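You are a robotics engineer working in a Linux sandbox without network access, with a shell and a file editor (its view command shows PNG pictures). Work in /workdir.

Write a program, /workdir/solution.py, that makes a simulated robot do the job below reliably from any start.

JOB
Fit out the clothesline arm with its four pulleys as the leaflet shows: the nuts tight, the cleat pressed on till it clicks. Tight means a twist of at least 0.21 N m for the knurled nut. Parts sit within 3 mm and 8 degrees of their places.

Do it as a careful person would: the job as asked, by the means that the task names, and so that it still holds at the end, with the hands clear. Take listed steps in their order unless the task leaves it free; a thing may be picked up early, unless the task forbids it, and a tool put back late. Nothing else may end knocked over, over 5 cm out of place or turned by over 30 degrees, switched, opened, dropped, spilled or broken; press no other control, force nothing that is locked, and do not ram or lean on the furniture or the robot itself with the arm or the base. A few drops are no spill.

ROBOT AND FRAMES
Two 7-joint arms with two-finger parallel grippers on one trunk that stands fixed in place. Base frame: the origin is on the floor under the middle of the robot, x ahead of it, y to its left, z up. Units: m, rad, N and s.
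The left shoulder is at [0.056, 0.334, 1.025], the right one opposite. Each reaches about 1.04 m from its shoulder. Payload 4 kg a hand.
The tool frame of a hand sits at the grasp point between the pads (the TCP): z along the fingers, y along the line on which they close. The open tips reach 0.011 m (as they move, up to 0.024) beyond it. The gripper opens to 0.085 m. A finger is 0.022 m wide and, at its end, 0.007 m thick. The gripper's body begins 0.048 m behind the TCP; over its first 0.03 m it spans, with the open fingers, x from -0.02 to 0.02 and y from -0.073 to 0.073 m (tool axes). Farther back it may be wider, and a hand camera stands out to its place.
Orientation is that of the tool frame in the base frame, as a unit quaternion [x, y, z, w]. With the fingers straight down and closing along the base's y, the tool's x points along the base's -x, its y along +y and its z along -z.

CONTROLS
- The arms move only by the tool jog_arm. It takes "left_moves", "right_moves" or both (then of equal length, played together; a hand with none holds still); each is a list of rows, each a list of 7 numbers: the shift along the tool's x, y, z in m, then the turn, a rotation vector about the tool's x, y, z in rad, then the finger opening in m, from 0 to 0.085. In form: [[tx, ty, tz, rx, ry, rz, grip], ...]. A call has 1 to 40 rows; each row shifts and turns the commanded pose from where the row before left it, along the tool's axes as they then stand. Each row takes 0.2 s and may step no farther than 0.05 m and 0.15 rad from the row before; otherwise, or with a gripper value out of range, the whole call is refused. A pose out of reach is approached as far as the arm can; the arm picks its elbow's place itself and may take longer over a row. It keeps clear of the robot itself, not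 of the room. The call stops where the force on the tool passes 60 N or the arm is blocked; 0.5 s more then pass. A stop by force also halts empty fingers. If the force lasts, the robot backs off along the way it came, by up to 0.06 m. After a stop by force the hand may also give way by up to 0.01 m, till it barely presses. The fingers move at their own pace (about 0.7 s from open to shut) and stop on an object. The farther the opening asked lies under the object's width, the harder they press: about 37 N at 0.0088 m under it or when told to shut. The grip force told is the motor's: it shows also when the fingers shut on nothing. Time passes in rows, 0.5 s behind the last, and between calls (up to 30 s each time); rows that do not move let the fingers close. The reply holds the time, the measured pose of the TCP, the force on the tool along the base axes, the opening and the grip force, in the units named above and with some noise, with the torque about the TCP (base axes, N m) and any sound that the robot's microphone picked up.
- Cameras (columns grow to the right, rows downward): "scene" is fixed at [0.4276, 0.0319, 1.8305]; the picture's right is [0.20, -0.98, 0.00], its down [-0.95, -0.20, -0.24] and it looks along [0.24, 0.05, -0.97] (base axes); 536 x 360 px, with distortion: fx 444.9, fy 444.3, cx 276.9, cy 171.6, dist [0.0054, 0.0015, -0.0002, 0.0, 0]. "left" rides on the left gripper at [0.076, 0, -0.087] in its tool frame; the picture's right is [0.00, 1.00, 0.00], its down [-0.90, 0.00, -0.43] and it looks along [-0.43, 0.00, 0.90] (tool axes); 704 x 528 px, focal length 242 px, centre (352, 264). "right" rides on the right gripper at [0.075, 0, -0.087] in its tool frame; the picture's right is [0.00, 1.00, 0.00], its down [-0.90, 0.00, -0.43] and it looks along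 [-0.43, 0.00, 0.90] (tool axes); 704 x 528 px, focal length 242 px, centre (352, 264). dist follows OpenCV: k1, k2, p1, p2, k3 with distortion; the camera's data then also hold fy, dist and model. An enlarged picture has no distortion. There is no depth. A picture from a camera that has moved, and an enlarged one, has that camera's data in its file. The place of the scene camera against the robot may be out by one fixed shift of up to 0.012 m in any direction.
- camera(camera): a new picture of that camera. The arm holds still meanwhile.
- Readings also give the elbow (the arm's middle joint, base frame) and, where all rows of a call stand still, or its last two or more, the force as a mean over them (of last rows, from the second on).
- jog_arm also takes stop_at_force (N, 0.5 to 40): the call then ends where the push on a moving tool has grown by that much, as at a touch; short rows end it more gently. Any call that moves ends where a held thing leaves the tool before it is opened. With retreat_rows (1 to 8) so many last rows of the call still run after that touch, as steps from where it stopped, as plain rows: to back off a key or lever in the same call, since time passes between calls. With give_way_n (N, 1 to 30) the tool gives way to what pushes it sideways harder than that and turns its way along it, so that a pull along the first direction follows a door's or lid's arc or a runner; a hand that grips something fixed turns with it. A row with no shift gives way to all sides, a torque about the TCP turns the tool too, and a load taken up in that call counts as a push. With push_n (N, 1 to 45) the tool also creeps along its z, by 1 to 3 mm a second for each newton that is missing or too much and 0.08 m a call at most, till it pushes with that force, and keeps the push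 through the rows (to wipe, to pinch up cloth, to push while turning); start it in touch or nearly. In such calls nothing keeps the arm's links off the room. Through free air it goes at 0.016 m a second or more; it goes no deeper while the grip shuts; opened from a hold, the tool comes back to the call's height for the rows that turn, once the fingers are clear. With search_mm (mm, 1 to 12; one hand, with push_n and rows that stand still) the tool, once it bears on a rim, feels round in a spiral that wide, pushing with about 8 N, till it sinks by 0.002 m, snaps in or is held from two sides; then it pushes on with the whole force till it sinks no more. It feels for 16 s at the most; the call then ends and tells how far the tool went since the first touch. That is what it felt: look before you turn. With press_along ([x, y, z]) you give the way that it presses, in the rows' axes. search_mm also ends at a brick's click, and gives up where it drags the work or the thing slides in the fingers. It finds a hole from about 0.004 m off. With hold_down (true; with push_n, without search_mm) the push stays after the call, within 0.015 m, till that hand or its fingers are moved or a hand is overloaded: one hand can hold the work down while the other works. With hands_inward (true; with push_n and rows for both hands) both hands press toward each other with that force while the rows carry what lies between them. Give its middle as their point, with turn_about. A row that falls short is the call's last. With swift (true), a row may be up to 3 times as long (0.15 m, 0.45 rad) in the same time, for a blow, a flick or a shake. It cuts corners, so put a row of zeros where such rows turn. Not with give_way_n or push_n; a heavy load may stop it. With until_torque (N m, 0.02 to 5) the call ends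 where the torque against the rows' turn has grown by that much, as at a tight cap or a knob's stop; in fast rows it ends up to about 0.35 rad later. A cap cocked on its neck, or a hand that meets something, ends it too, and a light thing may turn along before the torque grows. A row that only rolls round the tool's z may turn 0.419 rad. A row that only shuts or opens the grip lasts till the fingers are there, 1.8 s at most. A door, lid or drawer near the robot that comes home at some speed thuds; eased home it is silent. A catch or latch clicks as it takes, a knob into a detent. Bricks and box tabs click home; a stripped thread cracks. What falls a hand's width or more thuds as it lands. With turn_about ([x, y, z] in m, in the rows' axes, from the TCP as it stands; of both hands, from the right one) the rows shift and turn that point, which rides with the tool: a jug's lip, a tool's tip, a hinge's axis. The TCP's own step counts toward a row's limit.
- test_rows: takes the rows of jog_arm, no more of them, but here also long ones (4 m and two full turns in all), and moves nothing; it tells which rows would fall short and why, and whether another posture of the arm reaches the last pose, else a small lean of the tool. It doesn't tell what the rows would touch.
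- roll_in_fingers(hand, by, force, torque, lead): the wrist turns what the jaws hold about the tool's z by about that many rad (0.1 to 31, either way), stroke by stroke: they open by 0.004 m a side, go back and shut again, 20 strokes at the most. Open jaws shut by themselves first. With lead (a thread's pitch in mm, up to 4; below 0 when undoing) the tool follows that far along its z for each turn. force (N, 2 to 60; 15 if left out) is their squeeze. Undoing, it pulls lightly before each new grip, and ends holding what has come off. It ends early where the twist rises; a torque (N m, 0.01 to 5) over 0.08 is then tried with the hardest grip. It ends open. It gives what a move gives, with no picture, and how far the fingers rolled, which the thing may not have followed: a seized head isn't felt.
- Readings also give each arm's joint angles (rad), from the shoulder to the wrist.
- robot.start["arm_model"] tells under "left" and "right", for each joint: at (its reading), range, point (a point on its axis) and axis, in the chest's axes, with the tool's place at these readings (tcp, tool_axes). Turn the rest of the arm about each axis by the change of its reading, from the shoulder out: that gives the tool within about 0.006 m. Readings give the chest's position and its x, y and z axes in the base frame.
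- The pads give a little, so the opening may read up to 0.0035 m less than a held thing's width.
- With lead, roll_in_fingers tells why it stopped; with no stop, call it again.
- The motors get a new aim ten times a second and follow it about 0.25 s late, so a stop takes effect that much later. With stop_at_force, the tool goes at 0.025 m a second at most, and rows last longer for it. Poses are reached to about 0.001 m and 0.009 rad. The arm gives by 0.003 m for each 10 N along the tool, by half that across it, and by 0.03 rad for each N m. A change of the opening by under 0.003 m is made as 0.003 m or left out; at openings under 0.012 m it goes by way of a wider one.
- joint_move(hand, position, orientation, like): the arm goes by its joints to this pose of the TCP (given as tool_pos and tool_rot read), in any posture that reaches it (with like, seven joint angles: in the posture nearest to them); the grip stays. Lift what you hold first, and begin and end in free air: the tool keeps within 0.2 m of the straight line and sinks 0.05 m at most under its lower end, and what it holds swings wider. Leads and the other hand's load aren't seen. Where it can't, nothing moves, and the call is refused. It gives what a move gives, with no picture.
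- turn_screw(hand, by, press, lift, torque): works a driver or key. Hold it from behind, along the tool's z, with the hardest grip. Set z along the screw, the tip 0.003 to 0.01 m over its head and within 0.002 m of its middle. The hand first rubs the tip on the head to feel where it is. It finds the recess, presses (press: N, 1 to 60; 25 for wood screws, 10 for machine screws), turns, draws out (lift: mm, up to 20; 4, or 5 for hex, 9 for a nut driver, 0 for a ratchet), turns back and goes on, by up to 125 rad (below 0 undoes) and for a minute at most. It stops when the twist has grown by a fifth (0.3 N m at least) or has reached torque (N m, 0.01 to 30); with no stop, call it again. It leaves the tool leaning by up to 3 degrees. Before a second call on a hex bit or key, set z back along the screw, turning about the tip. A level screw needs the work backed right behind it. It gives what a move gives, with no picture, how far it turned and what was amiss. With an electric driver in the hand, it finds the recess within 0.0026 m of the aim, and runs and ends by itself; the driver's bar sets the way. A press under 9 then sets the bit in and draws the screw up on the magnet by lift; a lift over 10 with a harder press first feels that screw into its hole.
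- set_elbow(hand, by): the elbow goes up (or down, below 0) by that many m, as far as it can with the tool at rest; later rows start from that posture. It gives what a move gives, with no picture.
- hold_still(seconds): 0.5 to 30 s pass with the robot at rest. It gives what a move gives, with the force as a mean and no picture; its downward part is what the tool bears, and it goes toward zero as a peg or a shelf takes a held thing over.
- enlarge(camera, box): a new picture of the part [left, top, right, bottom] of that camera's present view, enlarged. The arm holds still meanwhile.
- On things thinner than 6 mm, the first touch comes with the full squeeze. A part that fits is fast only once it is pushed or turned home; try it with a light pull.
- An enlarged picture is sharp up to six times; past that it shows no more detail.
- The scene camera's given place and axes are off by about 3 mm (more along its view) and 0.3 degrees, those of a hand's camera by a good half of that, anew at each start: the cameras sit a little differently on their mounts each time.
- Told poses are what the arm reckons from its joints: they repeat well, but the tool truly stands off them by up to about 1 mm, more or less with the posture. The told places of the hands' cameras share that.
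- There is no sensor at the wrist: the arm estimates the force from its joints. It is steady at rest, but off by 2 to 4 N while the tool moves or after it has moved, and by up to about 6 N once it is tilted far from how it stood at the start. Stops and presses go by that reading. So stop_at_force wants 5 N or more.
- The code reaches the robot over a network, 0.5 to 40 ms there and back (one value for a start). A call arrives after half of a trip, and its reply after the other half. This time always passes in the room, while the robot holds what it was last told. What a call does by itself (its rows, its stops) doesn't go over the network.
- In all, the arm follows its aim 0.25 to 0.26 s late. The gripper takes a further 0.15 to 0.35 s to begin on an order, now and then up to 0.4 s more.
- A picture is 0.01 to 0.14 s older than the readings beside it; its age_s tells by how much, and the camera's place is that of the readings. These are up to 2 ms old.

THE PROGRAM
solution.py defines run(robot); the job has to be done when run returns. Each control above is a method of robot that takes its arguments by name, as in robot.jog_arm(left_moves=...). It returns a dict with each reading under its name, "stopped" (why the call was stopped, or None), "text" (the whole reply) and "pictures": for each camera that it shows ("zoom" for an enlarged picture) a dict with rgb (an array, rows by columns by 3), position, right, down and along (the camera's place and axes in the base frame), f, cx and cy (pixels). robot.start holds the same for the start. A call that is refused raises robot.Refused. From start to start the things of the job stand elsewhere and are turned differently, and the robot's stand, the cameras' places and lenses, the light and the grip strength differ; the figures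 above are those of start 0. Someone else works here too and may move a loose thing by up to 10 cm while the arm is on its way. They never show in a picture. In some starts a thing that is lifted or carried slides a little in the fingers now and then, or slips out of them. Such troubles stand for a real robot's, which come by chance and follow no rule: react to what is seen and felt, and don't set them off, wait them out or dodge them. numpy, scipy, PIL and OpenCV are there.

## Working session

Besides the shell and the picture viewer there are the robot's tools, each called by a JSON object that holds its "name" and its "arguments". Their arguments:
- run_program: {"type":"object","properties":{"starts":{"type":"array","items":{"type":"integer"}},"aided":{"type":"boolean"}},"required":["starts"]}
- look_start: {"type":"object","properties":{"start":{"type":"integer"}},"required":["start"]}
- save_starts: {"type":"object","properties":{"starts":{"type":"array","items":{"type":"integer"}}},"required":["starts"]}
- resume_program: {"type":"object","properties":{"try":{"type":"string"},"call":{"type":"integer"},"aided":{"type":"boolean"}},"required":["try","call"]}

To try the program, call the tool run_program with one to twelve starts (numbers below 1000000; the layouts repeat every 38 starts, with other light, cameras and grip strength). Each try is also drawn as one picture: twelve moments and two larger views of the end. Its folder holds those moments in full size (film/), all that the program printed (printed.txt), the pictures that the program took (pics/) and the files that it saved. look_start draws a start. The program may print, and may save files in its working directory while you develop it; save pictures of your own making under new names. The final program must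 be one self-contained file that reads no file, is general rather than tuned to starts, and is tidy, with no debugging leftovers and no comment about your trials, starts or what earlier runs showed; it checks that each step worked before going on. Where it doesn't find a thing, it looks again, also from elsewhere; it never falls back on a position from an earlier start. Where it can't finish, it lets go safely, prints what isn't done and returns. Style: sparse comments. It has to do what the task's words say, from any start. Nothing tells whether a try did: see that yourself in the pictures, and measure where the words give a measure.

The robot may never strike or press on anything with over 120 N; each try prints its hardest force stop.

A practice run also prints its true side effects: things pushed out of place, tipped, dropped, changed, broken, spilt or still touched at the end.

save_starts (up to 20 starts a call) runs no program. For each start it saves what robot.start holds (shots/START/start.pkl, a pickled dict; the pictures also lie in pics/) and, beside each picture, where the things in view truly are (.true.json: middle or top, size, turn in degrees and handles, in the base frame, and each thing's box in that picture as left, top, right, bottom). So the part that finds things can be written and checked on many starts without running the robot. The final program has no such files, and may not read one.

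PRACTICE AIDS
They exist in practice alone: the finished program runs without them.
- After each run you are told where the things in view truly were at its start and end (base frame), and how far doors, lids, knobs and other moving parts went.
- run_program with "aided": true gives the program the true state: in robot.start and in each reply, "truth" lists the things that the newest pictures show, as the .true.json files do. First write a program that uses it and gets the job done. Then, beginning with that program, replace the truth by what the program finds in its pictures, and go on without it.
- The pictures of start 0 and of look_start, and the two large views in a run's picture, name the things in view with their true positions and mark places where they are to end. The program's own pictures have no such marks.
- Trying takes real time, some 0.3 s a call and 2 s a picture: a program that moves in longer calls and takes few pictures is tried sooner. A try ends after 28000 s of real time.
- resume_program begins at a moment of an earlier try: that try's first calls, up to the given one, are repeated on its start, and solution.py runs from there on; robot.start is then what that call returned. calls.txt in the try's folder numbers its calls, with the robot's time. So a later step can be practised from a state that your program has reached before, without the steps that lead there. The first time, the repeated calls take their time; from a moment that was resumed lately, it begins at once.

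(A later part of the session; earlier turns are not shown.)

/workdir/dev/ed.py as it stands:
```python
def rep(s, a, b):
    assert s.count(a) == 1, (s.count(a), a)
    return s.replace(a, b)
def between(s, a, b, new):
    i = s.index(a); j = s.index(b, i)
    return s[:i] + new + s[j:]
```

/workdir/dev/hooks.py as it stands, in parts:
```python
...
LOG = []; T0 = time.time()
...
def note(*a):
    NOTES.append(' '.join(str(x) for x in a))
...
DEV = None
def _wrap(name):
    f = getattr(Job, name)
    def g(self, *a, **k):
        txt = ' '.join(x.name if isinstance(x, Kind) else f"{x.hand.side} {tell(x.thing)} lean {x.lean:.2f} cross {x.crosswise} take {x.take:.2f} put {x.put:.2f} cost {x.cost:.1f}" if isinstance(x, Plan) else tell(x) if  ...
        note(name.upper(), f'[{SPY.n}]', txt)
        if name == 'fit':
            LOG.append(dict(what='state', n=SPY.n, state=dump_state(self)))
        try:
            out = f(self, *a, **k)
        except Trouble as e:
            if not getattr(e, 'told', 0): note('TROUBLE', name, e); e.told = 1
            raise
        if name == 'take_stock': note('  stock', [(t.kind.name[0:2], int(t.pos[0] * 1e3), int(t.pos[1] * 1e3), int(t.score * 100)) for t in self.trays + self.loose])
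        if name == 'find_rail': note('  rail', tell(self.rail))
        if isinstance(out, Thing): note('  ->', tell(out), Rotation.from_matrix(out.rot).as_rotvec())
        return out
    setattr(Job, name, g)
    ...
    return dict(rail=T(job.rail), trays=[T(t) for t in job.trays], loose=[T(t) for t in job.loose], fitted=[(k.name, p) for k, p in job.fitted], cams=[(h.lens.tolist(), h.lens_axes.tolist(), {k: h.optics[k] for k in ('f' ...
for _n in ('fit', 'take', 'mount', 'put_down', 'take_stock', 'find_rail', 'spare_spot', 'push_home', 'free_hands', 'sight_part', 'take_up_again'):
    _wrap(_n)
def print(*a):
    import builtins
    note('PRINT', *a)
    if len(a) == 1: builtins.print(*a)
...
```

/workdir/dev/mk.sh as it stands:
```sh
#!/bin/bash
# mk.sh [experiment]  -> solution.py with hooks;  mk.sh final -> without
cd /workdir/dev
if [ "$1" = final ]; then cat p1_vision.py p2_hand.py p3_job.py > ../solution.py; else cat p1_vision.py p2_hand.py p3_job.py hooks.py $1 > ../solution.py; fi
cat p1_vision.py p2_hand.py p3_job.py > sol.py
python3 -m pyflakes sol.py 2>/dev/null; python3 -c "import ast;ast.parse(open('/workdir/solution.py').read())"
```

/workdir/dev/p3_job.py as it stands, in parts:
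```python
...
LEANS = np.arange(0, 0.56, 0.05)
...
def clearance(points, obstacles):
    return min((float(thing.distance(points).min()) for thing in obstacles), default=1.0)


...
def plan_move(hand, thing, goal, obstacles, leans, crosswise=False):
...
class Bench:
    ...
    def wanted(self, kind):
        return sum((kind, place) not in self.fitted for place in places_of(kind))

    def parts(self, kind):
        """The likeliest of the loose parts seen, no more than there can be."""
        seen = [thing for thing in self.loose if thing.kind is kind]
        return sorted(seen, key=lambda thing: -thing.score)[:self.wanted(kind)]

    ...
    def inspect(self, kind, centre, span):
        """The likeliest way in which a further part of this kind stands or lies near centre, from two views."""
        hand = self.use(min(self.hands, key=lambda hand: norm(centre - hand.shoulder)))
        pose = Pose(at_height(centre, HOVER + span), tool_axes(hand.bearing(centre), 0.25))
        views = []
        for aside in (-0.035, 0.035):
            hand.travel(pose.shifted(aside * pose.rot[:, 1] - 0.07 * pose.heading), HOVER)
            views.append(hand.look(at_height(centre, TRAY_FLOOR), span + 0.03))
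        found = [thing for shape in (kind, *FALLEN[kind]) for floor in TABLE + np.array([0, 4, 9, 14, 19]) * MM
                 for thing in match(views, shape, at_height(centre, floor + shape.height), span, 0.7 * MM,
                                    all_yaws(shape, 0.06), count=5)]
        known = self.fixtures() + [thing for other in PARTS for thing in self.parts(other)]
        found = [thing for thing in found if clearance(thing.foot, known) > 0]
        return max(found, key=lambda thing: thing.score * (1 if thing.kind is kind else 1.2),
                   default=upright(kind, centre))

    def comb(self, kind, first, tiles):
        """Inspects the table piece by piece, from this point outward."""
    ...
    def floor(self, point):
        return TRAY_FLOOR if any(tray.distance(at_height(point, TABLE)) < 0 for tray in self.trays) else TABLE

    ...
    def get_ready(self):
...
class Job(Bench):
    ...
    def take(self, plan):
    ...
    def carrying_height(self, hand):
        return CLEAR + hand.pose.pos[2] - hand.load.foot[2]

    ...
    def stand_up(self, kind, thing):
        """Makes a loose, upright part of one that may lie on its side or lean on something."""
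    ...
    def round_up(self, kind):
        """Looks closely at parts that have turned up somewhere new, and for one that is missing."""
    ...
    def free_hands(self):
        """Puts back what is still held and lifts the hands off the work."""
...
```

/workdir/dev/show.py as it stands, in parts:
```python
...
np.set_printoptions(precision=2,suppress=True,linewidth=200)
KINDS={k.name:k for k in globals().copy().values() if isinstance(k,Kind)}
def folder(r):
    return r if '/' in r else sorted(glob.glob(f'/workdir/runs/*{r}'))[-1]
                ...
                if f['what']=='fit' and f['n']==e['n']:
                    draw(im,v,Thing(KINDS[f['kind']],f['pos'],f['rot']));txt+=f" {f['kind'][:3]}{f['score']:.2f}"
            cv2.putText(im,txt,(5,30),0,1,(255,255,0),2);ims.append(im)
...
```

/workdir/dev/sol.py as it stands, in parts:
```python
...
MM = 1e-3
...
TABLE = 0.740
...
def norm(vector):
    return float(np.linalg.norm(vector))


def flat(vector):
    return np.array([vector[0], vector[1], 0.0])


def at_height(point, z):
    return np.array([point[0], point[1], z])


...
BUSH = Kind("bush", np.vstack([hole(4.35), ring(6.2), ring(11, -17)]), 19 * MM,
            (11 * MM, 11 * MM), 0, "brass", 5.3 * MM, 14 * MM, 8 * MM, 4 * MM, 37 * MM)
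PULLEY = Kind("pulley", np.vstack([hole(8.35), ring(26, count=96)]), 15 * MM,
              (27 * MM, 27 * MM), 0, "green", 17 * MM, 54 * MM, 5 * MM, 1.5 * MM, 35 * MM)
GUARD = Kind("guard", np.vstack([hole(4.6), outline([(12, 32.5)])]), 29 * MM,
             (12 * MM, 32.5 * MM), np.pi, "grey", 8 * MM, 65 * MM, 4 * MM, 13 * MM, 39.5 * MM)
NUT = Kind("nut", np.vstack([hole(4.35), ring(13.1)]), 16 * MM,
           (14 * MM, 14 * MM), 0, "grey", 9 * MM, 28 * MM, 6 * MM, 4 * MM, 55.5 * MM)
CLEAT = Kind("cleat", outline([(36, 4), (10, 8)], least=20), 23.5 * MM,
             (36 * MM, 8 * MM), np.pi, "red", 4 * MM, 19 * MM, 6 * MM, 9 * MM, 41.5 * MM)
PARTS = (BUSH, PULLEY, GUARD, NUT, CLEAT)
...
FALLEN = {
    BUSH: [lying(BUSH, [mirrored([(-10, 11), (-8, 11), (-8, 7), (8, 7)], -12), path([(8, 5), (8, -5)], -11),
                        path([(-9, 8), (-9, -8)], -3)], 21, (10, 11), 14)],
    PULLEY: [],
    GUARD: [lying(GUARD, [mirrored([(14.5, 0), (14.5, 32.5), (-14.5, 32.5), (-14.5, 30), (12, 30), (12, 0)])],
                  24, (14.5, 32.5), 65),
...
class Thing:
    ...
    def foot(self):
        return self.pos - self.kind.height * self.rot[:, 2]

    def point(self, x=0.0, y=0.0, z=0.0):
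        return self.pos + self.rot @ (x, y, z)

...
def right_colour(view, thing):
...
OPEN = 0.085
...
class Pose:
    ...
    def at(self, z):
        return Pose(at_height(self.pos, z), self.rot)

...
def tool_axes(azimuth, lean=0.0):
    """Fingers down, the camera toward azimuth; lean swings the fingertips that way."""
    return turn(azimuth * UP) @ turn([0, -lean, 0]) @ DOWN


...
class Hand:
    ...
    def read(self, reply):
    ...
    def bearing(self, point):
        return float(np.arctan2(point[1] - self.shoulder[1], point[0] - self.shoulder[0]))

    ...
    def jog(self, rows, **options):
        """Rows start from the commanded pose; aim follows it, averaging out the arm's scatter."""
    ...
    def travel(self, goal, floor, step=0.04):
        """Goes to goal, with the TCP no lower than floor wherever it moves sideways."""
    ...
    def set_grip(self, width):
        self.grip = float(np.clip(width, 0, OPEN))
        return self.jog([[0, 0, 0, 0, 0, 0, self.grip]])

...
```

View /tmp/a.png

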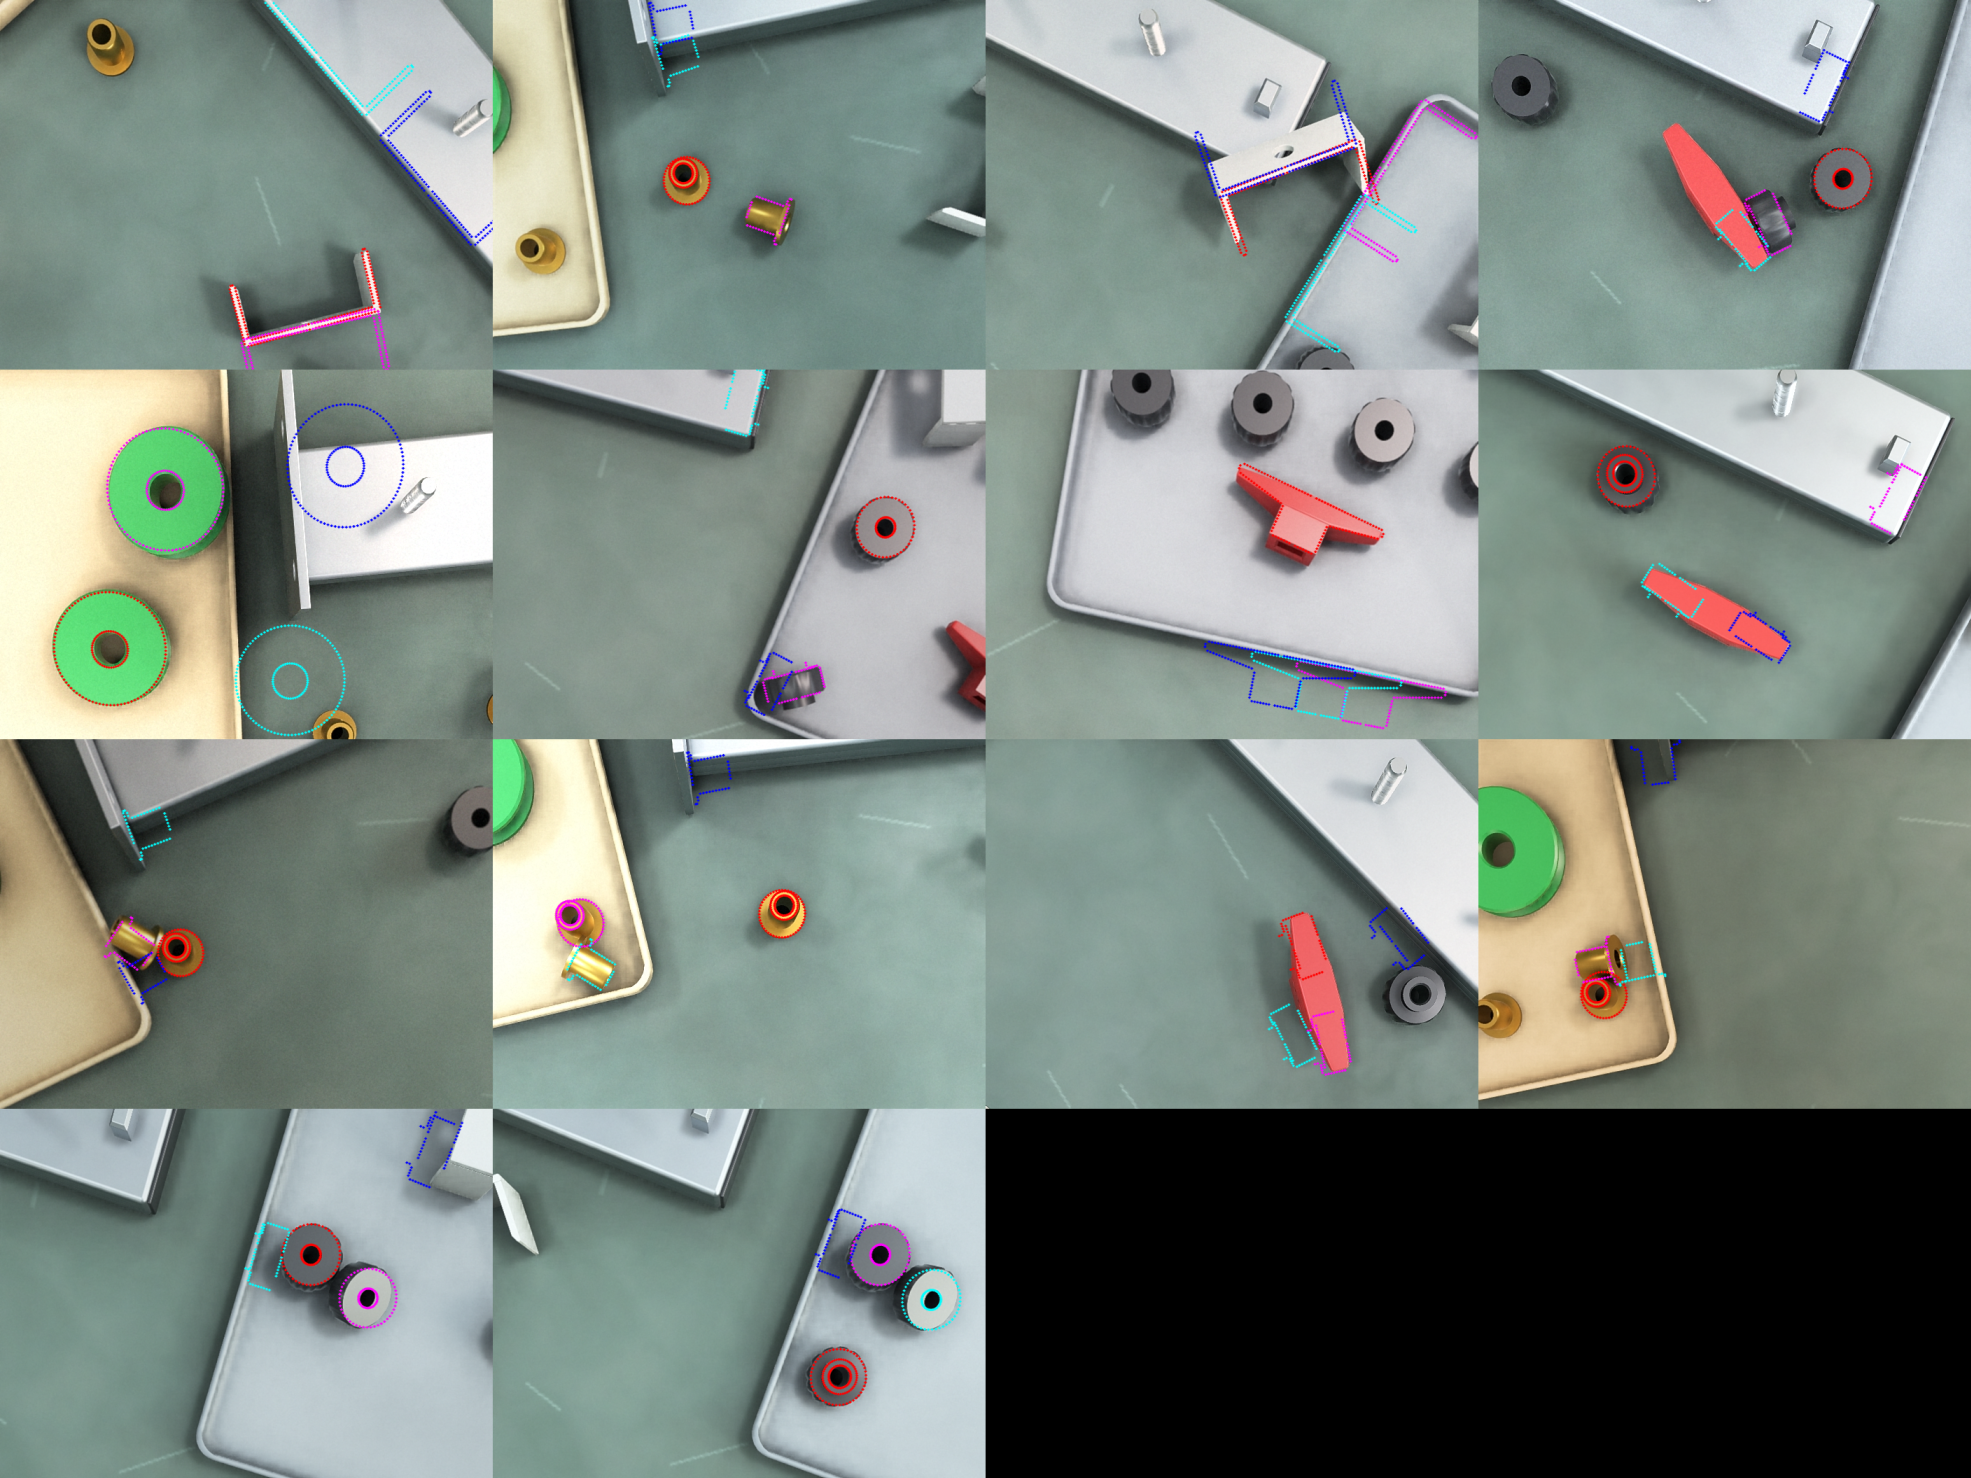

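```bash
cd /workdir/dev; python3 - <<'E'
from ed import *
s=open('p3_job.py').read()
s=rep(s,'''        found = [thing for thing in found if clearance(thing.foot, known) > 0]
''','''        found = [thing for thing in found if clearance(thing.foot, known) > 0
                 and (kind.colour == "grey" or right_colour(views[0], thing))]
''')
open('p3_job.py','w').write(s)
s=open('hooks.py').read()
s=rep(s,"'sight_part', 'take_up_again'):","'sight_part', 'take_up_again', 'inspect', 'comb', 'move_to_spot', 'tip_up', 'stand_up', 'round_up'):")
s=rep(s,'''        if isinstance(out, Thing): note(''','''        if name == 'inspect':
            shape = (a[0], *FALLEN[a[0]]).index(out.kind); note('  shape', shape, 'floor', round(out.foot[2] * 1e3), near_truth_(out.pos))
            LOG.append(dict(what='fit', n=SPY.n, kind=(a[0].name, shape), pos=out.pos, rot=out.rot, score=out.score))
        if isinstance(out, Thing): note(''')
s=rep(s,'def _wrap(name):','''def near_truth_(p):
    return [(t['name'][-6:], [int(round(c * 1e3)) for c in t['centre']], t['yaw'], t['tilt']) for t in SPY.truth or [] if norm(flat(np.array(t['centre']) - p)) < 0.02]
def _wrap(name):''')
open('hooks.py','w').write(s)
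s=open('show.py').read()
s=rep(s,"KINDS={k.name:k for k in globals().copy().values() if isinstance(k,Kind)}","KINDS={k.name:k for k in globals().copy().values() if isinstance(k,Kind)}\nKINDS.update({(k.name,i):x for k in PARTS for i,x in enumerate((k,*FALLEN[k]))})")
s=rep(s,"{f['kind'][:3]}","{f['kind'][:3]}")
open('show.py','w').write(s)
E
cat > x13.py <<'E'
def exp(robot):
    import builtins
    job = Job(robot)
    job.get_ready()
    rng = np.random.default_rng(int(abs(job.rail.pos[0]) * 1e6))
    for kind in [GUARD, BUSH, NUT, CLEAT, GUARD, PULLEY]:
        try:
            obstacles = job.obstacles()
            plans = [p for h in job.hands for t in job.parts(kind) if job.floor(t.pos) > TABLE for p in plan_move(h, t, t, obstacles, LEANS)]
            plan = min(plans, key=lambda p: p.cost)
            job.take(plan); hand = plan.hand
            height = job.carrying_height(hand)
            start = hand.aim
            target = job.rail.point(rng.uniform(0, 0.24)) - (0.09, 0, 0)
            way = flat(target - start.pos)
            w = min(OPEN, plan.width + 5 * MM)
            if kind in (GUARD, PULLEY):
                rows = hand.rows([start.at(height)] * 2 + [Pose(at_height(start.pos + way, height), start.rot)], 0.03)
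                k = int(rng.integers(0, max(len(rows) - 3, 2)))
                rows = rows[:k + 3]
                for row in rows[k:]: row[6] = w
                hand.grip = w
                hand.jog(rows)
            else:
                p = at_height(start.pos + rng.uniform(0.2, 1) * way, 0.83)
                hand.travel(Pose(p, tool_axes(hand.bearing(p) + rng.uniform(-0.6, 0.6), plan.lean + 1.15)), 0.86)
                if kind is CLEAT: pass
                hand.set_grip(w)
            hand.width = 0
            job.free_hands()
            hand.read(robot.hold_still(seconds=1))
            n0, t0 = SPY.n, SPY.last['clock']
            for attempt in range(4):
                try:
                    job.round_up(kind)
                    if len(job.parts(kind)) == job.wanted(kind): break
                    builtins.print(' short')
                    keep = [t for t in job.parts(kind)]
                    job.stand_up(kind, job.comb(kind, job.mishap, 6))
                    break
                except Trouble as e:
                    builtins.print(' ', e); job.free_hands()
            builtins.print(kind.name, n0, SPY.n, int(SPY.last['clock'] - t0), 's', len(job.parts(kind)), near_truth_(job.loose[-1].pos))
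        except Trouble as e:
            builtins.print(kind.name, e); job.free_hands()
DEV = exp
E
./mk.sh x13.py
```

```text
(no output)
```

{"name": "run_program", "arguments": {"starts": [0,2,4,5,8,12], "aided": true}}

```text
start 0: the program ran to its end; ended at 291 s after 141 calls; force stops 0; side effects: none; picture: runs/028_start0/film.png
truly, at the start (base frame, m): clothesline arm middle [0.703, 0.079, 0.77], turned -93.0 degrees; pulley bush middle [0.613, 0.486, 0.753], turned -86.0 degrees; line pulley middle [0.771, 0.467, 0.751], turned -86.0 degrees; line guard middle [0.731, -0.159, 0.758], turned -85.0 degrees; pulley bush middle [0.617, 0.432, 0.753], turned -86.0 degrees; line pulley middle [0.778, 0.367, 0.751], turned -86.0 degrees; line guard middle [0.735, -0.213, 0.758], turned -85.0 degrees; pulley bush middle [0.621, 0.378, 0.753], turned -86.0 degrees; line pulley middle [0.685, 0.46, 0.751], turned -86.0 degrees; line guard middle [0.739, -0.267, 0.758], turned -85.0 degrees; pulley bush middle [0.625, 0.324, 0.753], turned -86.0 degrees; line pulley middle [0.692, 0.361, 0.751], turned -86.0 degrees; line guard middle [0.744, -0.32, 0.758], turned -85.0 degrees; knurled nut middle [0.648, -0.166, 0.752], turned -85.0 degrees; knurled nut middle [0.652, -0.219, 0.752], turned -85.0 degrees; knurled nut middle [0.657, -0.273, 0.752], turned -85.0 degrees
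truly, at the end (base frame, m): clothesline arm middle [0.703, 0.079, 0.77], turned -93.0 degrees; pulley bush middle [0.613, 0.486, 0.753], turned -86.0 degrees; line pulley middle [0.771, 0.467, 0.751], turned -86.0 degrees; line guard middle [0.731, -0.159, 0.758], turned -85.0 degrees; pulley bush middle [0.617, 0.432, 0.753], turned -86.0 degrees; line pulley middle [0.778, 0.367, 0.751], turned -86.0 degrees; line guard middle [0.743, -0.211, 0.758], turned -90.0 degrees; pulley bush middle [0.621, 0.378, 0.753], turned -86.0 degrees; line pulley middle [0.685, 0.46, 0.751], turned -86.0 degrees; line guard middle [0.739, -0.267, 0.758], turned -85.0 degrees; pulley bush middle [0.625, 0.324, 0.753], turned -86.0 degrees; line pulley middle [0.692, 0.361, 0.751], turned -86.0 degrees; line guard middle [0.538, 0.052, 0.754], turned 38.0 degrees; knurled nut middle [0.648, -0.163, 0.752], turned -85.0 degrees; knurled nut middle [0.651, -0.226, 0.752], turned -70.0 degrees; knurled nut middle [0.657, -0.273, 0.752], turned -85.0 degrees
  the guard was not gripped
Traceback (most recent call last):
  File "solution.py", line 1373, in run
    (DEV or _run)(SPY)
    ~~~~~~~~~~~~~^^^^^
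  File "solution.py", line 1475, in exp
    builtins.print(kind.name, n0, SPY.n, int(SPY.last['clock'] - t0), 's', len(job.parts(kind)), near_truth_(job.loose[-1].pos))
                                             ~~~~~~~~^^^^^^^^^
KeyError: 'clock'

start 2: the program ran to its end; ended at 422 s after 196 calls; force stops 0; side effects: none; picture: runs/028_start2/film.png
truly, at the start (base frame, m): clothesline arm middle [0.68, 0.046, 0.77], turned -86.0 degrees; pulley bush middle [0.553, 0.454, 0.753], turned -93.0 degrees; line pulley middle [0.708, 0.416, 0.751], turned -93.0 degrees; line guard middle [0.729, -0.214, 0.758], turned -94.0 degrees; pulley bush middle [0.551, 0.4, 0.753], turned -93.0 degrees; line pulley middle [0.703, 0.316, 0.751], turned -93.0 degrees; line guard middle [0.725, -0.268, 0.758], turned -94.0 degrees; pulley bush middle [0.548, 0.346, 0.753], turned -93.0 degrees; line pulley middle [0.622, 0.42, 0.751], turned -93.0 degrees; line guard middle [0.721, -0.322, 0.758], turned -94.0 degrees; pulley bush middle [0.546, 0.292, 0.753], turned -93.0 degrees; line pulley middle [0.617, 0.32, 0.751], turned -93.0 degrees; line guard middle [0.718, -0.376, 0.758], turned -94.0 degrees; knurled nut middle [0.646, -0.208, 0.752], turned -94.0 degrees; knurled nut middle [0.642, -0.262, 0.752], turned -94.0 degrees; knurled nut middle [0.639, -0.316, 0.752], turned -94.0 degrees
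truly, at the end (base frame, m): clothesline arm middle [0.676, 0.045, 0.77], turned -87.0 degrees; pulley bush middle [0.553, 0.454, 0.753], turned -93.0 degrees; line pulley middle [0.708, 0.416, 0.751], turned -93.0 degrees; line guard middle [0.731, -0.148, 0.754], turned 132.0 degrees; pulley bush middle [0.551, 0.4, 0.753], turned -93.0 degrees; line pulley middle [0.703, 0.316, 0.751], turned -93.0 degrees; line guard middle [0.725, -0.268, 0.758], turned -94.0 degrees; pulley bush middle [0.548, 0.346, 0.753], turned -93.0 degrees; line pulley middle [0.622, 0.42, 0.751], turned -93.0 degrees; line guard middle [0.721, -0.322, 0.758], turned -94.0 degrees; pulley bush middle [0.546, 0.292, 0.753], turned -93.0 degrees; line pulley middle [0.617, 0.32, 0.751], turned -93.0 degrees; line guard middle [0.718, -0.376, 0.758], turned -94.0 degrees; knurled nut middle [0.646, -0.208, 0.752], turned -94.0 degrees; knurled nut middle [0.642, -0.262, 0.752], turned -94.0 degrees; knurled nut middle [0.639, -0.316, 0.752], turned -94.0 degrees
 short
  the fallen guard cannot be gripped
 short
  the fallen guard cannot be gripped
 short
  the guard was not gripped
  the fallen guard cannot be gripped
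Traceback (most recent call last):
  File "solution.py", line 1373, in run
    (DEV or _run)(SPY)
    ~~~~~~~~~~~~~^^^^^
  File "solution.py", line 1475, in exp
    builtins.print(kind.name, n0, SPY.n, int(SPY.last['clock'] - t0), 's', len(job.parts(kind)), near_truth_(job.loose[-1].pos))
                                             ~~~~~~~~^^^^^^^^^
KeyError: 'clock'

start 4: the program ran to its end; ended at 265 s after 119 calls; force stops 0; side effects: none; picture: runs/028_start4/film.png
truly, at the start (base frame, m): clothesline arm middle [0.679, 0.052, 0.77], turned -93.0 degrees; pulley bush middle [0.553, 0.451, 0.753], turned -90.0 degrees; line pulley middle [0.709, 0.42, 0.751], turned -90.0 degrees; line guard middle [0.723, -0.211, 0.758], turned -92.0 degrees; pulley bush middle [0.553, 0.397, 0.753], turned -90.0 degrees; line pulley middle [0.709, 0.32, 0.751], turned -90.0 degrees; line guard middle [0.721, -0.265, 0.758], turned -92.0 degrees; pulley bush middle [0.553, 0.343, 0.753], turned -90.0 degrees; line pulley middle [0.623, 0.42, 0.751], turned -90.0 degrees; line guard middle [0.719, -0.319, 0.758], turned -92.0 degrees; pulley bush middle [0.553, 0.289, 0.753], turned -90.0 degrees; line pulley middle [0.623, 0.32, 0.751], turned -90.0 degrees; line guard middle [0.718, -0.373, 0.758], turned -92.0 degrees; knurled nut middle [0.64, -0.209, 0.752], turned -92.0 degrees; knurled nut middle [0.638, -0.263, 0.752], turned -92.0 degrees; knurled nut middle [0.636, -0.317, 0.752], turned -92.0 degrees
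truly, at the end (base frame, m): clothesline arm middle [0.679, 0.052, 0.77], turned -93.0 degrees; pulley bush middle [0.553, 0.451, 0.753], turned -90.0 degrees; line pulley middle [0.709, 0.42, 0.751], turned -90.0 degrees; line guard middle [0.734, -0.224, 0.756], turned 165.0 degrees; pulley bush middle [0.553, 0.397, 0.753], turned -90.0 degrees; line pulley middle [0.709, 0.32, 0.751], turned -90.0 degrees; line guard middle [0.721, -0.266, 0.758], turned -93.0 degrees; pulley bush middle [0.553, 0.343, 0.753], turned -90.0 degrees; line pulley middle [0.623, 0.42, 0.751], turned -90.0 degrees; line guard middle [0.719, -0.319, 0.758], turned -92.0 degrees; pulley bush middle [0.553, 0.289, 0.753], turned -90.0 degrees; line pulley middle [0.623, 0.32, 0.751], turned -90.0 degrees; line guard middle [0.718, -0.373, 0.758], turned -92.0 degrees; knurled nut middle [0.64, -0.209, 0.752], turned -92.0 degrees; knurled nut middle [0.638, -0.263, 0.752], turned -92.0 degrees; knurled nut middle [0.636, -0.317, 0.752], turned -92.0 degrees
  the fallen guard cannot be gripped
  the fallen guard cannot be gripped
  the fallen guard cannot be gripped
  the fallen guard cannot be gripped
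Traceback (most recent call last):
  File "solution.py", line 1373, in run
    (DEV or _run)(SPY)
    ~~~~~~~~~~~~~^^^^^
  File "solution.py", line 1475, in exp
    builtins.print(kind.name, n0, SPY.n, int(SPY.last['clock'] - t0), 's', len(job.parts(kind)), near_truth_(job.loose[-1].pos))
                                             ~~~~~~~~^^^^^^^^^
KeyError: 'clock'

start 5: the program ran to its end; ended at 172 s after 93 calls; force stops 0; side effects: none; picture: runs/028_start5/film.png
truly, at the start (base frame, m): clothesline arm middle [0.661, 0.102, 0.77], turned -87.0 degrees; pulley bush middle [0.527, 0.502, 0.753], turned -90.0 degrees; line pulley middle [0.682, 0.47, 0.751], turned -90.0 degrees; line guard middle [0.715, -0.143, 0.758], turned -78.0 degrees; pulley bush middle [0.526, 0.448, 0.753], turned -90.0 degrees; line pulley middle [0.682, 0.37, 0.751], turned -90.0 degrees; line guard middle [0.727, -0.195, 0.758], turned -78.0 degrees; pulley bush middle [0.526, 0.394, 0.753], turned -90.0 degrees; line pulley middle [0.596, 0.47, 0.751], turned -90.0 degrees; line guard middle [0.739, -0.248, 0.758], turned -78.0 degrees; pulley bush middle [0.526, 0.34, 0.753], turned -90.0 degrees; line pulley middle [0.596, 0.37, 0.751], turned -90.0 degrees; line guard middle [0.75, -0.301, 0.758], turned -78.0 degrees; knurled nut middle [0.634, -0.16, 0.752], turned -78.0 degrees; knurled nut middle [0.646, -0.213, 0.752], turned -78.0 degrees; knurled nut middle [0.657, -0.266, 0.752], turned -78.0 degrees
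truly, at the end (base frame, m): clothesline arm middle [0.661, 0.103, 0.77], turned -87.0 degrees; pulley bush middle [0.527, 0.502, 0.753], turned -90.0 degrees; line pulley middle [0.682, 0.47, 0.751], turned -90.0 degrees; line guard middle [0.715, -0.143, 0.758], turned -78.0 degrees; pulley bush middle [0.526, 0.448, 0.753], turned -90.0 degrees; line pulley middle [0.682, 0.37, 0.751], turned -90.0 degrees; line guard middle [0.481, 0.019, 0.754], turned -37.0 degrees; pulley bush middle [0.526, 0.394, 0.753], turned -90.0 degrees; line pulley middle [0.596, 0.47, 0.751], turned -90.0 degrees; line guard middle [0.739, -0.248, 0.758], turned -78.0 degrees; pulley bush middle [0.526, 0.34, 0.753], turned -90.0 degrees; line pulley middle [0.596, 0.37, 0.751], turned -90.0 degrees; line guard middle [0.75, -0.301, 0.758], turned -78.0 degrees; knurled nut middle [0.634, -0.16, 0.752], turned -78.0 degrees; knurled nut middle [0.646, -0.213, 0.752], turned -78.0 degrees; knurled nut middle [0.657, -0.266, 0.752], turned -78.0 degrees
Traceback (most recent call last):
  File "solution.py", line 1373, in run
    (DEV or _run)(SPY)
    ~~~~~~~~~~~~~^^^^^
  File "solution.py", line 1475, in exp
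    builtins.print(kind.name, n0, SPY.n, int(SPY.last['clock'] - t0), 's', len(job.parts(kind)), near_truth_(job.loose[-1].pos))
                                             ~~~~~~~~^^^^^^^^^
KeyError: 'clock'

start 8: the program ran to its end; ended at 138 s after 76 calls; force stops 0; side effects: none; picture: runs/028_start8/film.png
truly, at the start (base frame, m): clothesline arm middle [0.593, 0.145, 0.77], turned -85.0 degrees; pulley bush middle [0.464, 0.551, 0.753], turned -89.0 degrees; line pulley middle [0.62, 0.521, 0.751], turned -89.0 degrees; line guard middle [0.6, -0.109, 0.758], turned -90.0 degrees; pulley bush middle [0.464, 0.497, 0.753], turned -89.0 degrees; line pulley middle [0.621, 0.421, 0.751], turned -89.0 degrees; line guard middle [0.6, -0.163, 0.758], turned -90.0 degrees; pulley bush middle [0.465, 0.443, 0.753], turned -89.0 degrees; line pulley middle [0.534, 0.52, 0.751], turned -89.0 degrees; line guard middle [0.6, -0.217, 0.758], turned -90.0 degrees; pulley bush middle [0.465, 0.389, 0.753], turned -89.0 degrees; line pulley middle [0.535, 0.42, 0.751], turned -89.0 degrees; line guard middle [0.6, -0.271, 0.758], turned -90.0 degrees; knurled nut middle [0.517, -0.109, 0.752], turned -90.0 degrees; knurled nut middle [0.517, -0.163, 0.752], turned -90.0 degrees; knurled nut middle [0.517, -0.217, 0.752], turned -90.0 degrees
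truly, at the end (base frame, m): clothesline arm middle [0.593, 0.145, 0.77], turned -85.0 degrees; pulley bush middle [0.464, 0.551, 0.753], turned -89.0 degrees; line pulley middle [0.62, 0.521, 0.751], turned -89.0 degrees; line guard middle [0.576, 0.021, 0.763], turned -104.0 degrees; pulley bush middle [0.464, 0.497, 0.753], turned -89.0 degrees; line pulley middle [0.621, 0.421, 0.751], turned -89.0 degrees; line guard middle [0.6, -0.163, 0.758], turned -90.0 degrees; pulley bush middle [0.465, 0.443, 0.753], turned -89.0 degrees; line pulley middle [0.534, 0.52, 0.751], turned -89.0 degrees; line guard middle [0.6, -0.217, 0.758], turned -90.0 degrees; pulley bush middle [0.465, 0.389, 0.753], turned -89.0 degrees; line pulley middle [0.535, 0.42, 0.751], turned -89.0 degrees; line guard middle [0.6, -0.271, 0.758], turned -90.0 degrees; knurled nut middle [0.517, -0.109, 0.752], turned -90.0 degrees; knurled nut middle [0.517, -0.163, 0.752], turned -90.0 degrees; knurled nut middle [0.517, -0.217, 0.752], turned -90.0 degrees
  the guard was not gripped
Traceback (most recent call last):
  File "solution.py", line 1373, in run
    (DEV or _run)(SPY)
    ~~~~~~~~~~~~~^^^^^
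  File "solution.py", line 1475, in exp
    builtins.print(kind.name, n0, SPY.n, int(SPY.last['clock'] - t0), 's', len(job.parts(kind)), near_truth_(job.loose[-1].pos))
                                             ~~~~~~~~^^^^^^^^^
KeyError: 'clock'

start 12: the program ran to its end; ended at 99 s after 59 calls; force stops 0; side effects: none; picture: runs/028_start12/film.png
truly, at the start (base frame, m): clothesline arm middle [0.619, 0.007, 0.77], turned -89.0 degrees; pulley bush middle [0.521, 0.403, 0.753], turned -86.0 degrees; line pulley middle [0.679, 0.384, 0.751], turned -86.0 degrees; line guard middle [0.666, -0.256, 0.758], turned -92.0 degrees; pulley bush middle [0.525, 0.349, 0.753], turned -86.0 degrees; line pulley middle [0.686, 0.284, 0.751], turned -86.0 degrees; line guard middle [0.664, -0.31, 0.758], turned -92.0 degrees; pulley bush middle [0.529, 0.296, 0.753], turned -86.0 degrees; line pulley middle [0.593, 0.378, 0.751], turned -86.0 degrees; line guard middle [0.662, -0.364, 0.758], turned -92.0 degrees; pulley bush middle [0.533, 0.242, 0.753], turned -86.0 degrees; line pulley middle [0.6, 0.278, 0.751], turned -86.0 degrees; line guard middle [0.659, -0.418, 0.758], turned -92.0 degrees; knurled nut middle [0.583, -0.253, 0.752], turned -92.0 degrees; knurled nut middle [0.581, -0.306, 0.752], turned -92.0 degrees; knurled nut middle [0.579, -0.36, 0.752], turned -92.0 degrees
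truly, at the end (base frame, m): clothesline arm middle [0.619, 0.007, 0.77], turned -89.0 degrees; pulley bush middle [0.521, 0.403, 0.753], turned -86.0 degrees; line pulley middle [0.679, 0.384, 0.751], turned -86.0 degrees; line guard middle [0.669, -0.252, 0.758], turned -82.0 degrees; pulley bush middle [0.525, 0.349, 0.753], turned -86.0 degrees; line pulley middle [0.686, 0.284, 0.751], turned -86.0 degrees; line guard middle [0.664, -0.31, 0.758], turned -92.0 degrees; pulley bush middle [0.529, 0.296, 0.753], turned -86.0 degrees; line pulley middle [0.593, 0.378, 0.751], turned -86.0 degrees; line guard middle [0.662, -0.364, 0.758], turned -92.0 degrees; pulley bush middle [0.533, 0.242, 0.753], turned -86.0 degrees; line pulley middle [0.6, 0.278, 0.751], turned -86.0 degrees; line guard middle [0.659, -0.418, 0.758], turned -92.0 degrees; knurled nut middle [0.583, -0.253, 0.752], turned -92.0 degrees; knurled nut middle [0.581, -0.306, 0.752], turned -92.0 degrees; knurled nut middle [0.579, -0.36, 0.752], turned -92.0 degrees
Traceback (most recent call last):
  File "solution.py", line 1373, in run
    (DEV or _run)(SPY)
    ~~~~~~~~~~~~~^^^^^
  File "solution.py", line 1475, in exp
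    builtins.print(kind.name, n0, SPY.n, int(SPY.last['clock'] - t0), 's', len(job.parts(kind)), near_truth_(job.loose[-1].pos))
                                             ~~~~~~~~^^^^^^^^^
KeyError: 'clock'
```

```bash
cd /workdir/runs; for d in 028_start0 028_start5 028_start8 028_start2 028_start4 028_start12; do echo == $d; sed -n '/^FREE_HANDS/,$p' $d/notes.txt | grep -v "^  #\|    @\|TAKE_STOCK\|  stock\|^ *File\|^ *[~(b]\|TRUTH" | cut -c1-170 | head -42; done
```

```text
== 028_start0
FREE_HANDS [54] 
ROUND_UP [55] guard
INSPECT [57] guard  0.035
  shape 0 floor 744 [(' guard', [743, -211, 758], -90.0, 0)]
  -> guard [ 743.4 -211.3  773. ] yaw 89.4 tilt 0.0 s0.89 [0.   0.   1.56]
STAND_UP [61] guard guard [ 743.4 -211.3  773. ] yaw 89.4 tilt 0.0 s0.89
INSPECT [61] guard  0.035
  shape 2 floor 744 [(' guard', [631, -188, 758], -87.0, 180)]
  -> guard [ 631.4 -188.5  773. ] yaw 92.8 tilt 0.0 s0.75 [0.   0.   1.62]
STAND_UP [65] guard guard [ 631.4 -188.5  773. ] yaw 92.8 tilt 0.0 s0.75
SPARE_SPOT [65] guard
  -> guard [537.  29. 769.] yaw -93.0 tilt 0.0 s1.00 [-0.   -0.   -1.62]
MOVE_TO_SPOT [68] guard [ 631.4 -188.5  773. ] yaw 92.8 tilt 0.0 s0.75 guard [537.  29. 769.] yaw -93.0 tilt 0.0 s1.00
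PUT_DOWN [72]  guard [537.  29. 769.] yaw 37.0 tilt 0.0 s0.00 0.6464881559996009
INSPECT [76] guard  0.035
  shape 2 floor 740 [(' guard', [538, 29, 755], -143.0, 179)]
  -> guard [537.7  29.  769. ] yaw 37.8 tilt 0.0 s0.78 [0.   0.   0.66]
TIP_UP [82]  guard [537.7  29.  769. ] yaw 37.8 tilt 0.0 s0.78 0.6599999999999999
TROUBLE tip_up the guard was not gripped
FREE_HANDS [89] 
ROUND_UP [91] guard
INSPECT [93] guard  0.035
  shape 2 floor 740 [(' guard', [518, -47, 754], -148.0, 180)]
  -> guard [519.1 -47.  769. ] yaw 30.9 tilt 0.0 s0.79 [0.   0.   0.54]
STAND_UP [97] guard guard [519.1 -47.  769. ] yaw 30.9 tilt 0.0 s0.79
SPARE_SPOT [97] guard
  -> guard [543.  59. 769.] yaw -93.0 tilt 0.0 s1.00 [-0.   -0.   -1.62]
MOVE_TO_SPOT [100] guard [519.1 -47.  769. ] yaw 30.9 tilt 0.0 s0.79 guard [543.  59. 769.] yaw -93.0 tilt 0.0 s1.00
PUT_DOWN [104]  guard [543.  59. 769.] yaw 38.9 tilt 0.0 s0.00 0.6789834922620445
INSPECT [108] guard  0.035
  shape 2 floor 740 [(' guard', [543, 57, 755], -141.0, 180)]
  -> guard [542.3  56.9 769. ] yaw 37.8 tilt 0.0 s0.79 [0.   0.   0.66]
TIP_UP [113]  guard [542.3  56.9 769. ] yaw 37.8 tilt 0.0 s0.79 0.6599999999999999
PUT_DOWN [117]  guard [542.3  56.9 764. ] yaw 37.8 tilt 0.0 s0.00 0.6599999999999999
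INSPECT [121] guard  0.035
  shape 1 floor 740 [(' guard', [546, 59, 752], -142.0, 90)]
  -> guard [545.1  58.3 764. ] yaw 37.8 tilt 0.0 s0.79 [0.   0.   0.66]
TIP_UP [127]  guard [545.1  58.3 764. ] yaw 37.8 tilt 0.0 s0.79 0.6599999999999997
PUT_DOWN [132]  guard [545.1  58.3 769. ] yaw 37.8 tilt 0.0 s0.00 0.6599999999999997
INSPECT [136] guard  0.035
  shape 0 floor 740 [(' guard', [538, 52, 754], 38.0, 0)]
  -> guard [537.4  52.7 769. ] yaw 37.8 tilt 0.0 s0.90 [0.   0.   0.66]
== 028_start5
FREE_HANDS [53] 
ROUND_UP [54] guard
COMB [63] guard  1
INSPECT [63] guard  0.085
  shape 1 floor 740 [(' guard', [654, -97, 752], 91.0, 90)]
  -> guard [653.4 -94.9 764. ] yaw -88.4 tilt 0.0 s0.86 [ 0.    0.   -1.54]
  -> guard [653.4 -94.9 764. ] yaw -88.4 tilt 0.0 s0.86 [ 0.    0.   -1.54]
STAND_UP [68] guard guard [653.4 -94.9 764. ] yaw -88.4 tilt 0.0 s0.86
SPARE_SPOT [68] guard
  -> guard [486.  17. 769.] yaw -87.0 tilt 0.0 s1.00 [ 0.    0.   -1.52]
MOVE_TO_SPOT [71] guard [653.4 -94.9 764. ] yaw -88.4 tilt 0.0 s0.86 guard [486.  17. 769.] yaw -87.0 tilt 0.0 s1.00
PUT_DOWN [74]  guard [486.  17. 764.] yaw -36.4 tilt 0.0 s0.00 -0.6352646795482597
INSPECT [78] guard  0.035
  shape 1 floor 740 [(' guard', [487, 15, 752], 143.0, 90)]
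  -> guard [486.7  14.2 764. ] yaw -36.9 tilt 0.0 s0.88 [ 0.    0.   -0.64]
TIP_UP [82]  guard [486.7  14.2 764. ] yaw -36.9 tilt 0.0 s0.88 -0.6431853071795867
PUT_DOWN [85]  guard [486.7  14.2 769. ] yaw -36.9 tilt 0.0 s0.00 -0.6431853071795867
INSPECT [89] guard  0.035
  shape 0 floor 740 [(' guard', [481, 19, 754], -37.0, 0)]
  -> guard [481.1  19.1 769. ] yaw 144.4 tilt 0.0 s0.91 [0.   0.   2.52]
PRINT Traceback (most recent call last):
KeyError: 'clock'

Traceback (most recent call last):
KeyError: 'clock'

cpu 36.013605151
== 028_start8
FREE_HANDS [52] 
ROUND_UP [53] guard
INSPECT [55] guard  0.035
  shape 0 floor 754 [(' guard', [578, 18, 763], -106.0, 16)]
  -> guard [572.6  18.8 783. ] yaw 75.6 tilt 0.0 s0.46 [0.   0.   1.32]
STAND_UP [60] guard guard [572.6  18.8 783. ] yaw 75.6 tilt 0.0 s0.46
SPARE_SPOT [60] guard
  -> guard [459. 110. 769.] yaw -84.8 tilt 0.0 s1.00 [ 0.    0.   -1.48]
MOVE_TO_SPOT [62] guard [572.6  18.8 783. ] yaw 75.6 tilt 0.0 s0.46 guard [459. 110. 769.] yaw -84.8 tilt 0.0 s1.00
TROUBLE move_to_spot the guard was not gripped
FREE_HANDS [67] 
ROUND_UP [69] guard
INSPECT [71] guard  0.035
  shape 0 floor 744 [(' guard', [576, 21, 763], -104.0, 16)]
  -> guard [571.3  21.5 773. ] yaw 75.6 tilt 0.0 s0.62 [0.   0.   1.32]
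STAND_UP [76] guard guard [571.3  21.5 773. ] yaw 75.6 tilt 0.0 s0.62
PRINT Traceback (most recent call last):
KeyError: 'clock'

Traceback (most recent call last):
KeyError: 'clock'

cpu 28.144157939
== 028_start2
FREE_HANDS [52] 
ROUND_UP [53] guard
COMB [60] guard  1
INSPECT [60] guard  0.085
  shape 1 floor 759 [(' guard', [668, -114, 766], -56.0, 66)]
  -> guard [ 663.1 -105.8  783. ] yaw -88.4 tilt 0.0 s0.48 [ 0.    0.   -1.54]
  -> guard [ 663.1 -105.8  783. ] yaw -88.4 tilt 0.0 s0.48 [ 0.    0.   -1.54]
COMB [65] guard  6
INSPECT [65] guard  0.085
  shape 1 floor 759 [(' guard', [668, -114, 766], -56.0, 66)]
  -> guard [ 663.1 -105.8  783. ] yaw -88.4 tilt 0.0 s0.48 [ 0.    0.   -1.54]
INSPECT [69] guard  0.085
  shape 1 floor 740 []
  -> guard [ 581.2 -192.3  764. ] yaw 85.9 tilt 0.0 s0.48 [0.  0.  1.5]
INSPECT [73] guard  0.085
  shape 1 floor 759 []
  -> guard [654.  178.8 783. ] yaw -174.4 tilt 0.0 s0.45 [-0.   -0.   -3.04]
INSPECT [78] guard  0.085
  shape 1 floor 749 []
  -> guard [ 568.2 -147.8  773. ] yaw -91.9 tilt 0.0 s0.28 [-0.  -0.  -1.6]
INSPECT [84] guard  0.085
  shape 1 floor 744 []
  -> guard [834.3 -77.8 768. ] yaw 178.8 tilt 0.0 s0.42 [0.   0.   3.12]
INSPECT [88] guard  0.085
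  shape 1 floor 740 []
  -> guard [ 554.9 -206.3  764. ] yaw 178.8 tilt 0.0 s0.48 [0.   0.   3.12]
  -> guard [ 581.2 -192.3  764. ] yaw 85.9 tilt 0.0 s0.48 [0.  0.  1.5]
STAND_UP [92] guard guard [ 581.2 -192.3  764. ] yaw 85.9 tilt 0.0 s0.48
SPARE_SPOT [92] guard
  -> guard [528.  35. 769.] yaw -85.8 tilt 0.0 s1.00 [ 0.   0.  -1.5]
MOVE_TO_SPOT [95] guard [ 581.2 -192.3  764. ] yaw 85.9 tilt 0.0 s0.48 guard [528.  35. 769.] yaw -85.8 tilt 0.0 s1.00
TROUBLE move_to_spot the fallen guard cannot be gripped
FREE_HANDS [95] 
ROUND_UP [95] guard
COMB [103] guard  1
INSPECT [103] guard  0.085
  shape 1 floor 759 [(' guard', [668, -114, 766], -56.0, 66)]
  -> guard [ 663.1 -106.5  783. ] yaw -88.4 tilt 0.0 s0.49 [ 0.    0.   -1.54]
  -> guard [ 663.1 -106.5  783. ] yaw -88.4 tilt 0.0 s0.49 [ 0.    0.   -1.54]
COMB [108] guard  6
INSPECT [108] guard  0.085
  shape 1 floor 759 [(' guard', [668, -114, 766], -56.0, 66)]
== 028_start4
FREE_HANDS [53] 
ROUND_UP [54] guard
COMB [61] guard  1
INSPECT [61] guard  0.085
  shape 1 floor 744 [(' guard', [734, -224, 756], 165.0, 90)]
  -> guard [ 734.  -223.4  768. ] yaw -115.9 tilt 0.0 s0.87 [-0.   -0.   -2.02]
  -> guard [ 734.  -223.4  768. ] yaw -115.9 tilt 0.0 s0.87 [-0.   -0.   -2.02]
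STAND_UP [66] guard guard [ 734.  -223.4  768. ] yaw -115.9 tilt 0.0 s0.87
SPARE_SPOT [66] guard
  -> guard [549.   8. 769.] yaw -92.6 tilt 0.0 s1.00 [-0.   -0.   -1.62]
MOVE_TO_SPOT [69] guard [ 734.  -223.4  768. ] yaw -115.9 tilt 0.0 s0.87 guard [549.   8. 769.] yaw -92.6 tilt 0.0 s1.00
TROUBLE move_to_spot the fallen guard cannot be gripped
FREE_HANDS [69] 
ROUND_UP [69] guard
COMB [77] guard  1
INSPECT [77] guard  0.085
  shape 1 floor 744 [(' guard', [734, -224, 756], 165.0, 90)]
  -> guard [ 734.  -223.4  768. ] yaw -115.9 tilt 0.0 s0.85 [-0.   -0.   -2.02]
  -> guard [ 734.  -223.4  768. ] yaw -115.9 tilt 0.0 s0.85 [-0.   -0.   -2.02]
STAND_UP [82] guard guard [ 734.  -223.4  768. ] yaw -115.9 tilt 0.0 s0.85
SPARE_SPOT [82] guard
  -> guard [549.   8. 769.] yaw -92.6 tilt 0.0 s1.00 [-0.   -0.   -1.62]
MOVE_TO_SPOT [85] guard [ 734.  -223.4  768. ] yaw -115.9 tilt 0.0 s0.85 guard [549.   8. 769.] yaw -92.6 tilt 0.0 s1.00
TROUBLE move_to_spot the fallen guard cannot be gripped
FREE_HANDS [85] 
ROUND_UP [85] guard
COMB [94] guard  1
INSPECT [94] guard  0.085
  shape 1 floor 744 [(' guard', [734, -224, 756], 165.0, 90)]
  -> guard [ 734.7 -224.1  768. ] yaw -115.9 tilt 0.0 s0.86 [-0.   -0.   -2.02]
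  -> guard [ 734.7 -224.1  768. ] yaw -115.9 tilt 0.0 s0.86 [-0.   -0.   -2.02]
STAND_UP [99] guard guard [ 734.7 -224.1  768. ] yaw -115.9 tilt 0.0 s0.86
SPARE_SPOT [99] guard
  -> guard [549.   8. 769.] yaw -92.6 tilt 0.0 s1.00 [-0.   -0.   -1.62]
MOVE_TO_SPOT [102] guard [ 734.7 -224.1  768. ] yaw -115.9 tilt 0.0 s0.86 guard [549.   8. 769.] yaw -92.6 tilt 0.0 s1.00
TROUBLE move_to_spot the fallen guard cannot be gripped
FREE_HANDS [102] 
ROUND_UP [102] guard
COMB [111] guard  1
INSPECT [111] guard  0.085
  shape 1 floor 744 [(' guard', [734, -224, 756], 165.0, 90)]
  -> guard [ 734.  -224.1  768. ] yaw -115.9 tilt 0.0 s0.86 [-0.   -0.   -2.02]
== 028_start12
FREE_HANDS [52] 
ROUND_UP [53] guard
INSPECT [55] guard  0.035
  shape 0 floor 744 [(' guard', [669, -252, 758], -82.0, 0)]
  -> guard [ 669.3 -252.7  773. ] yaw 96.3 tilt 0.0 s0.87 [0.   0.   1.68]
STAND_UP [59] guard guard [ 669.3 -252.7  773. ] yaw 96.3 tilt 0.0 s0.87
PRINT Traceback (most recent call last):
KeyError: 'clock'

Traceback (most recent call last):
KeyError: 'clock'

cpu 22.593922498
```

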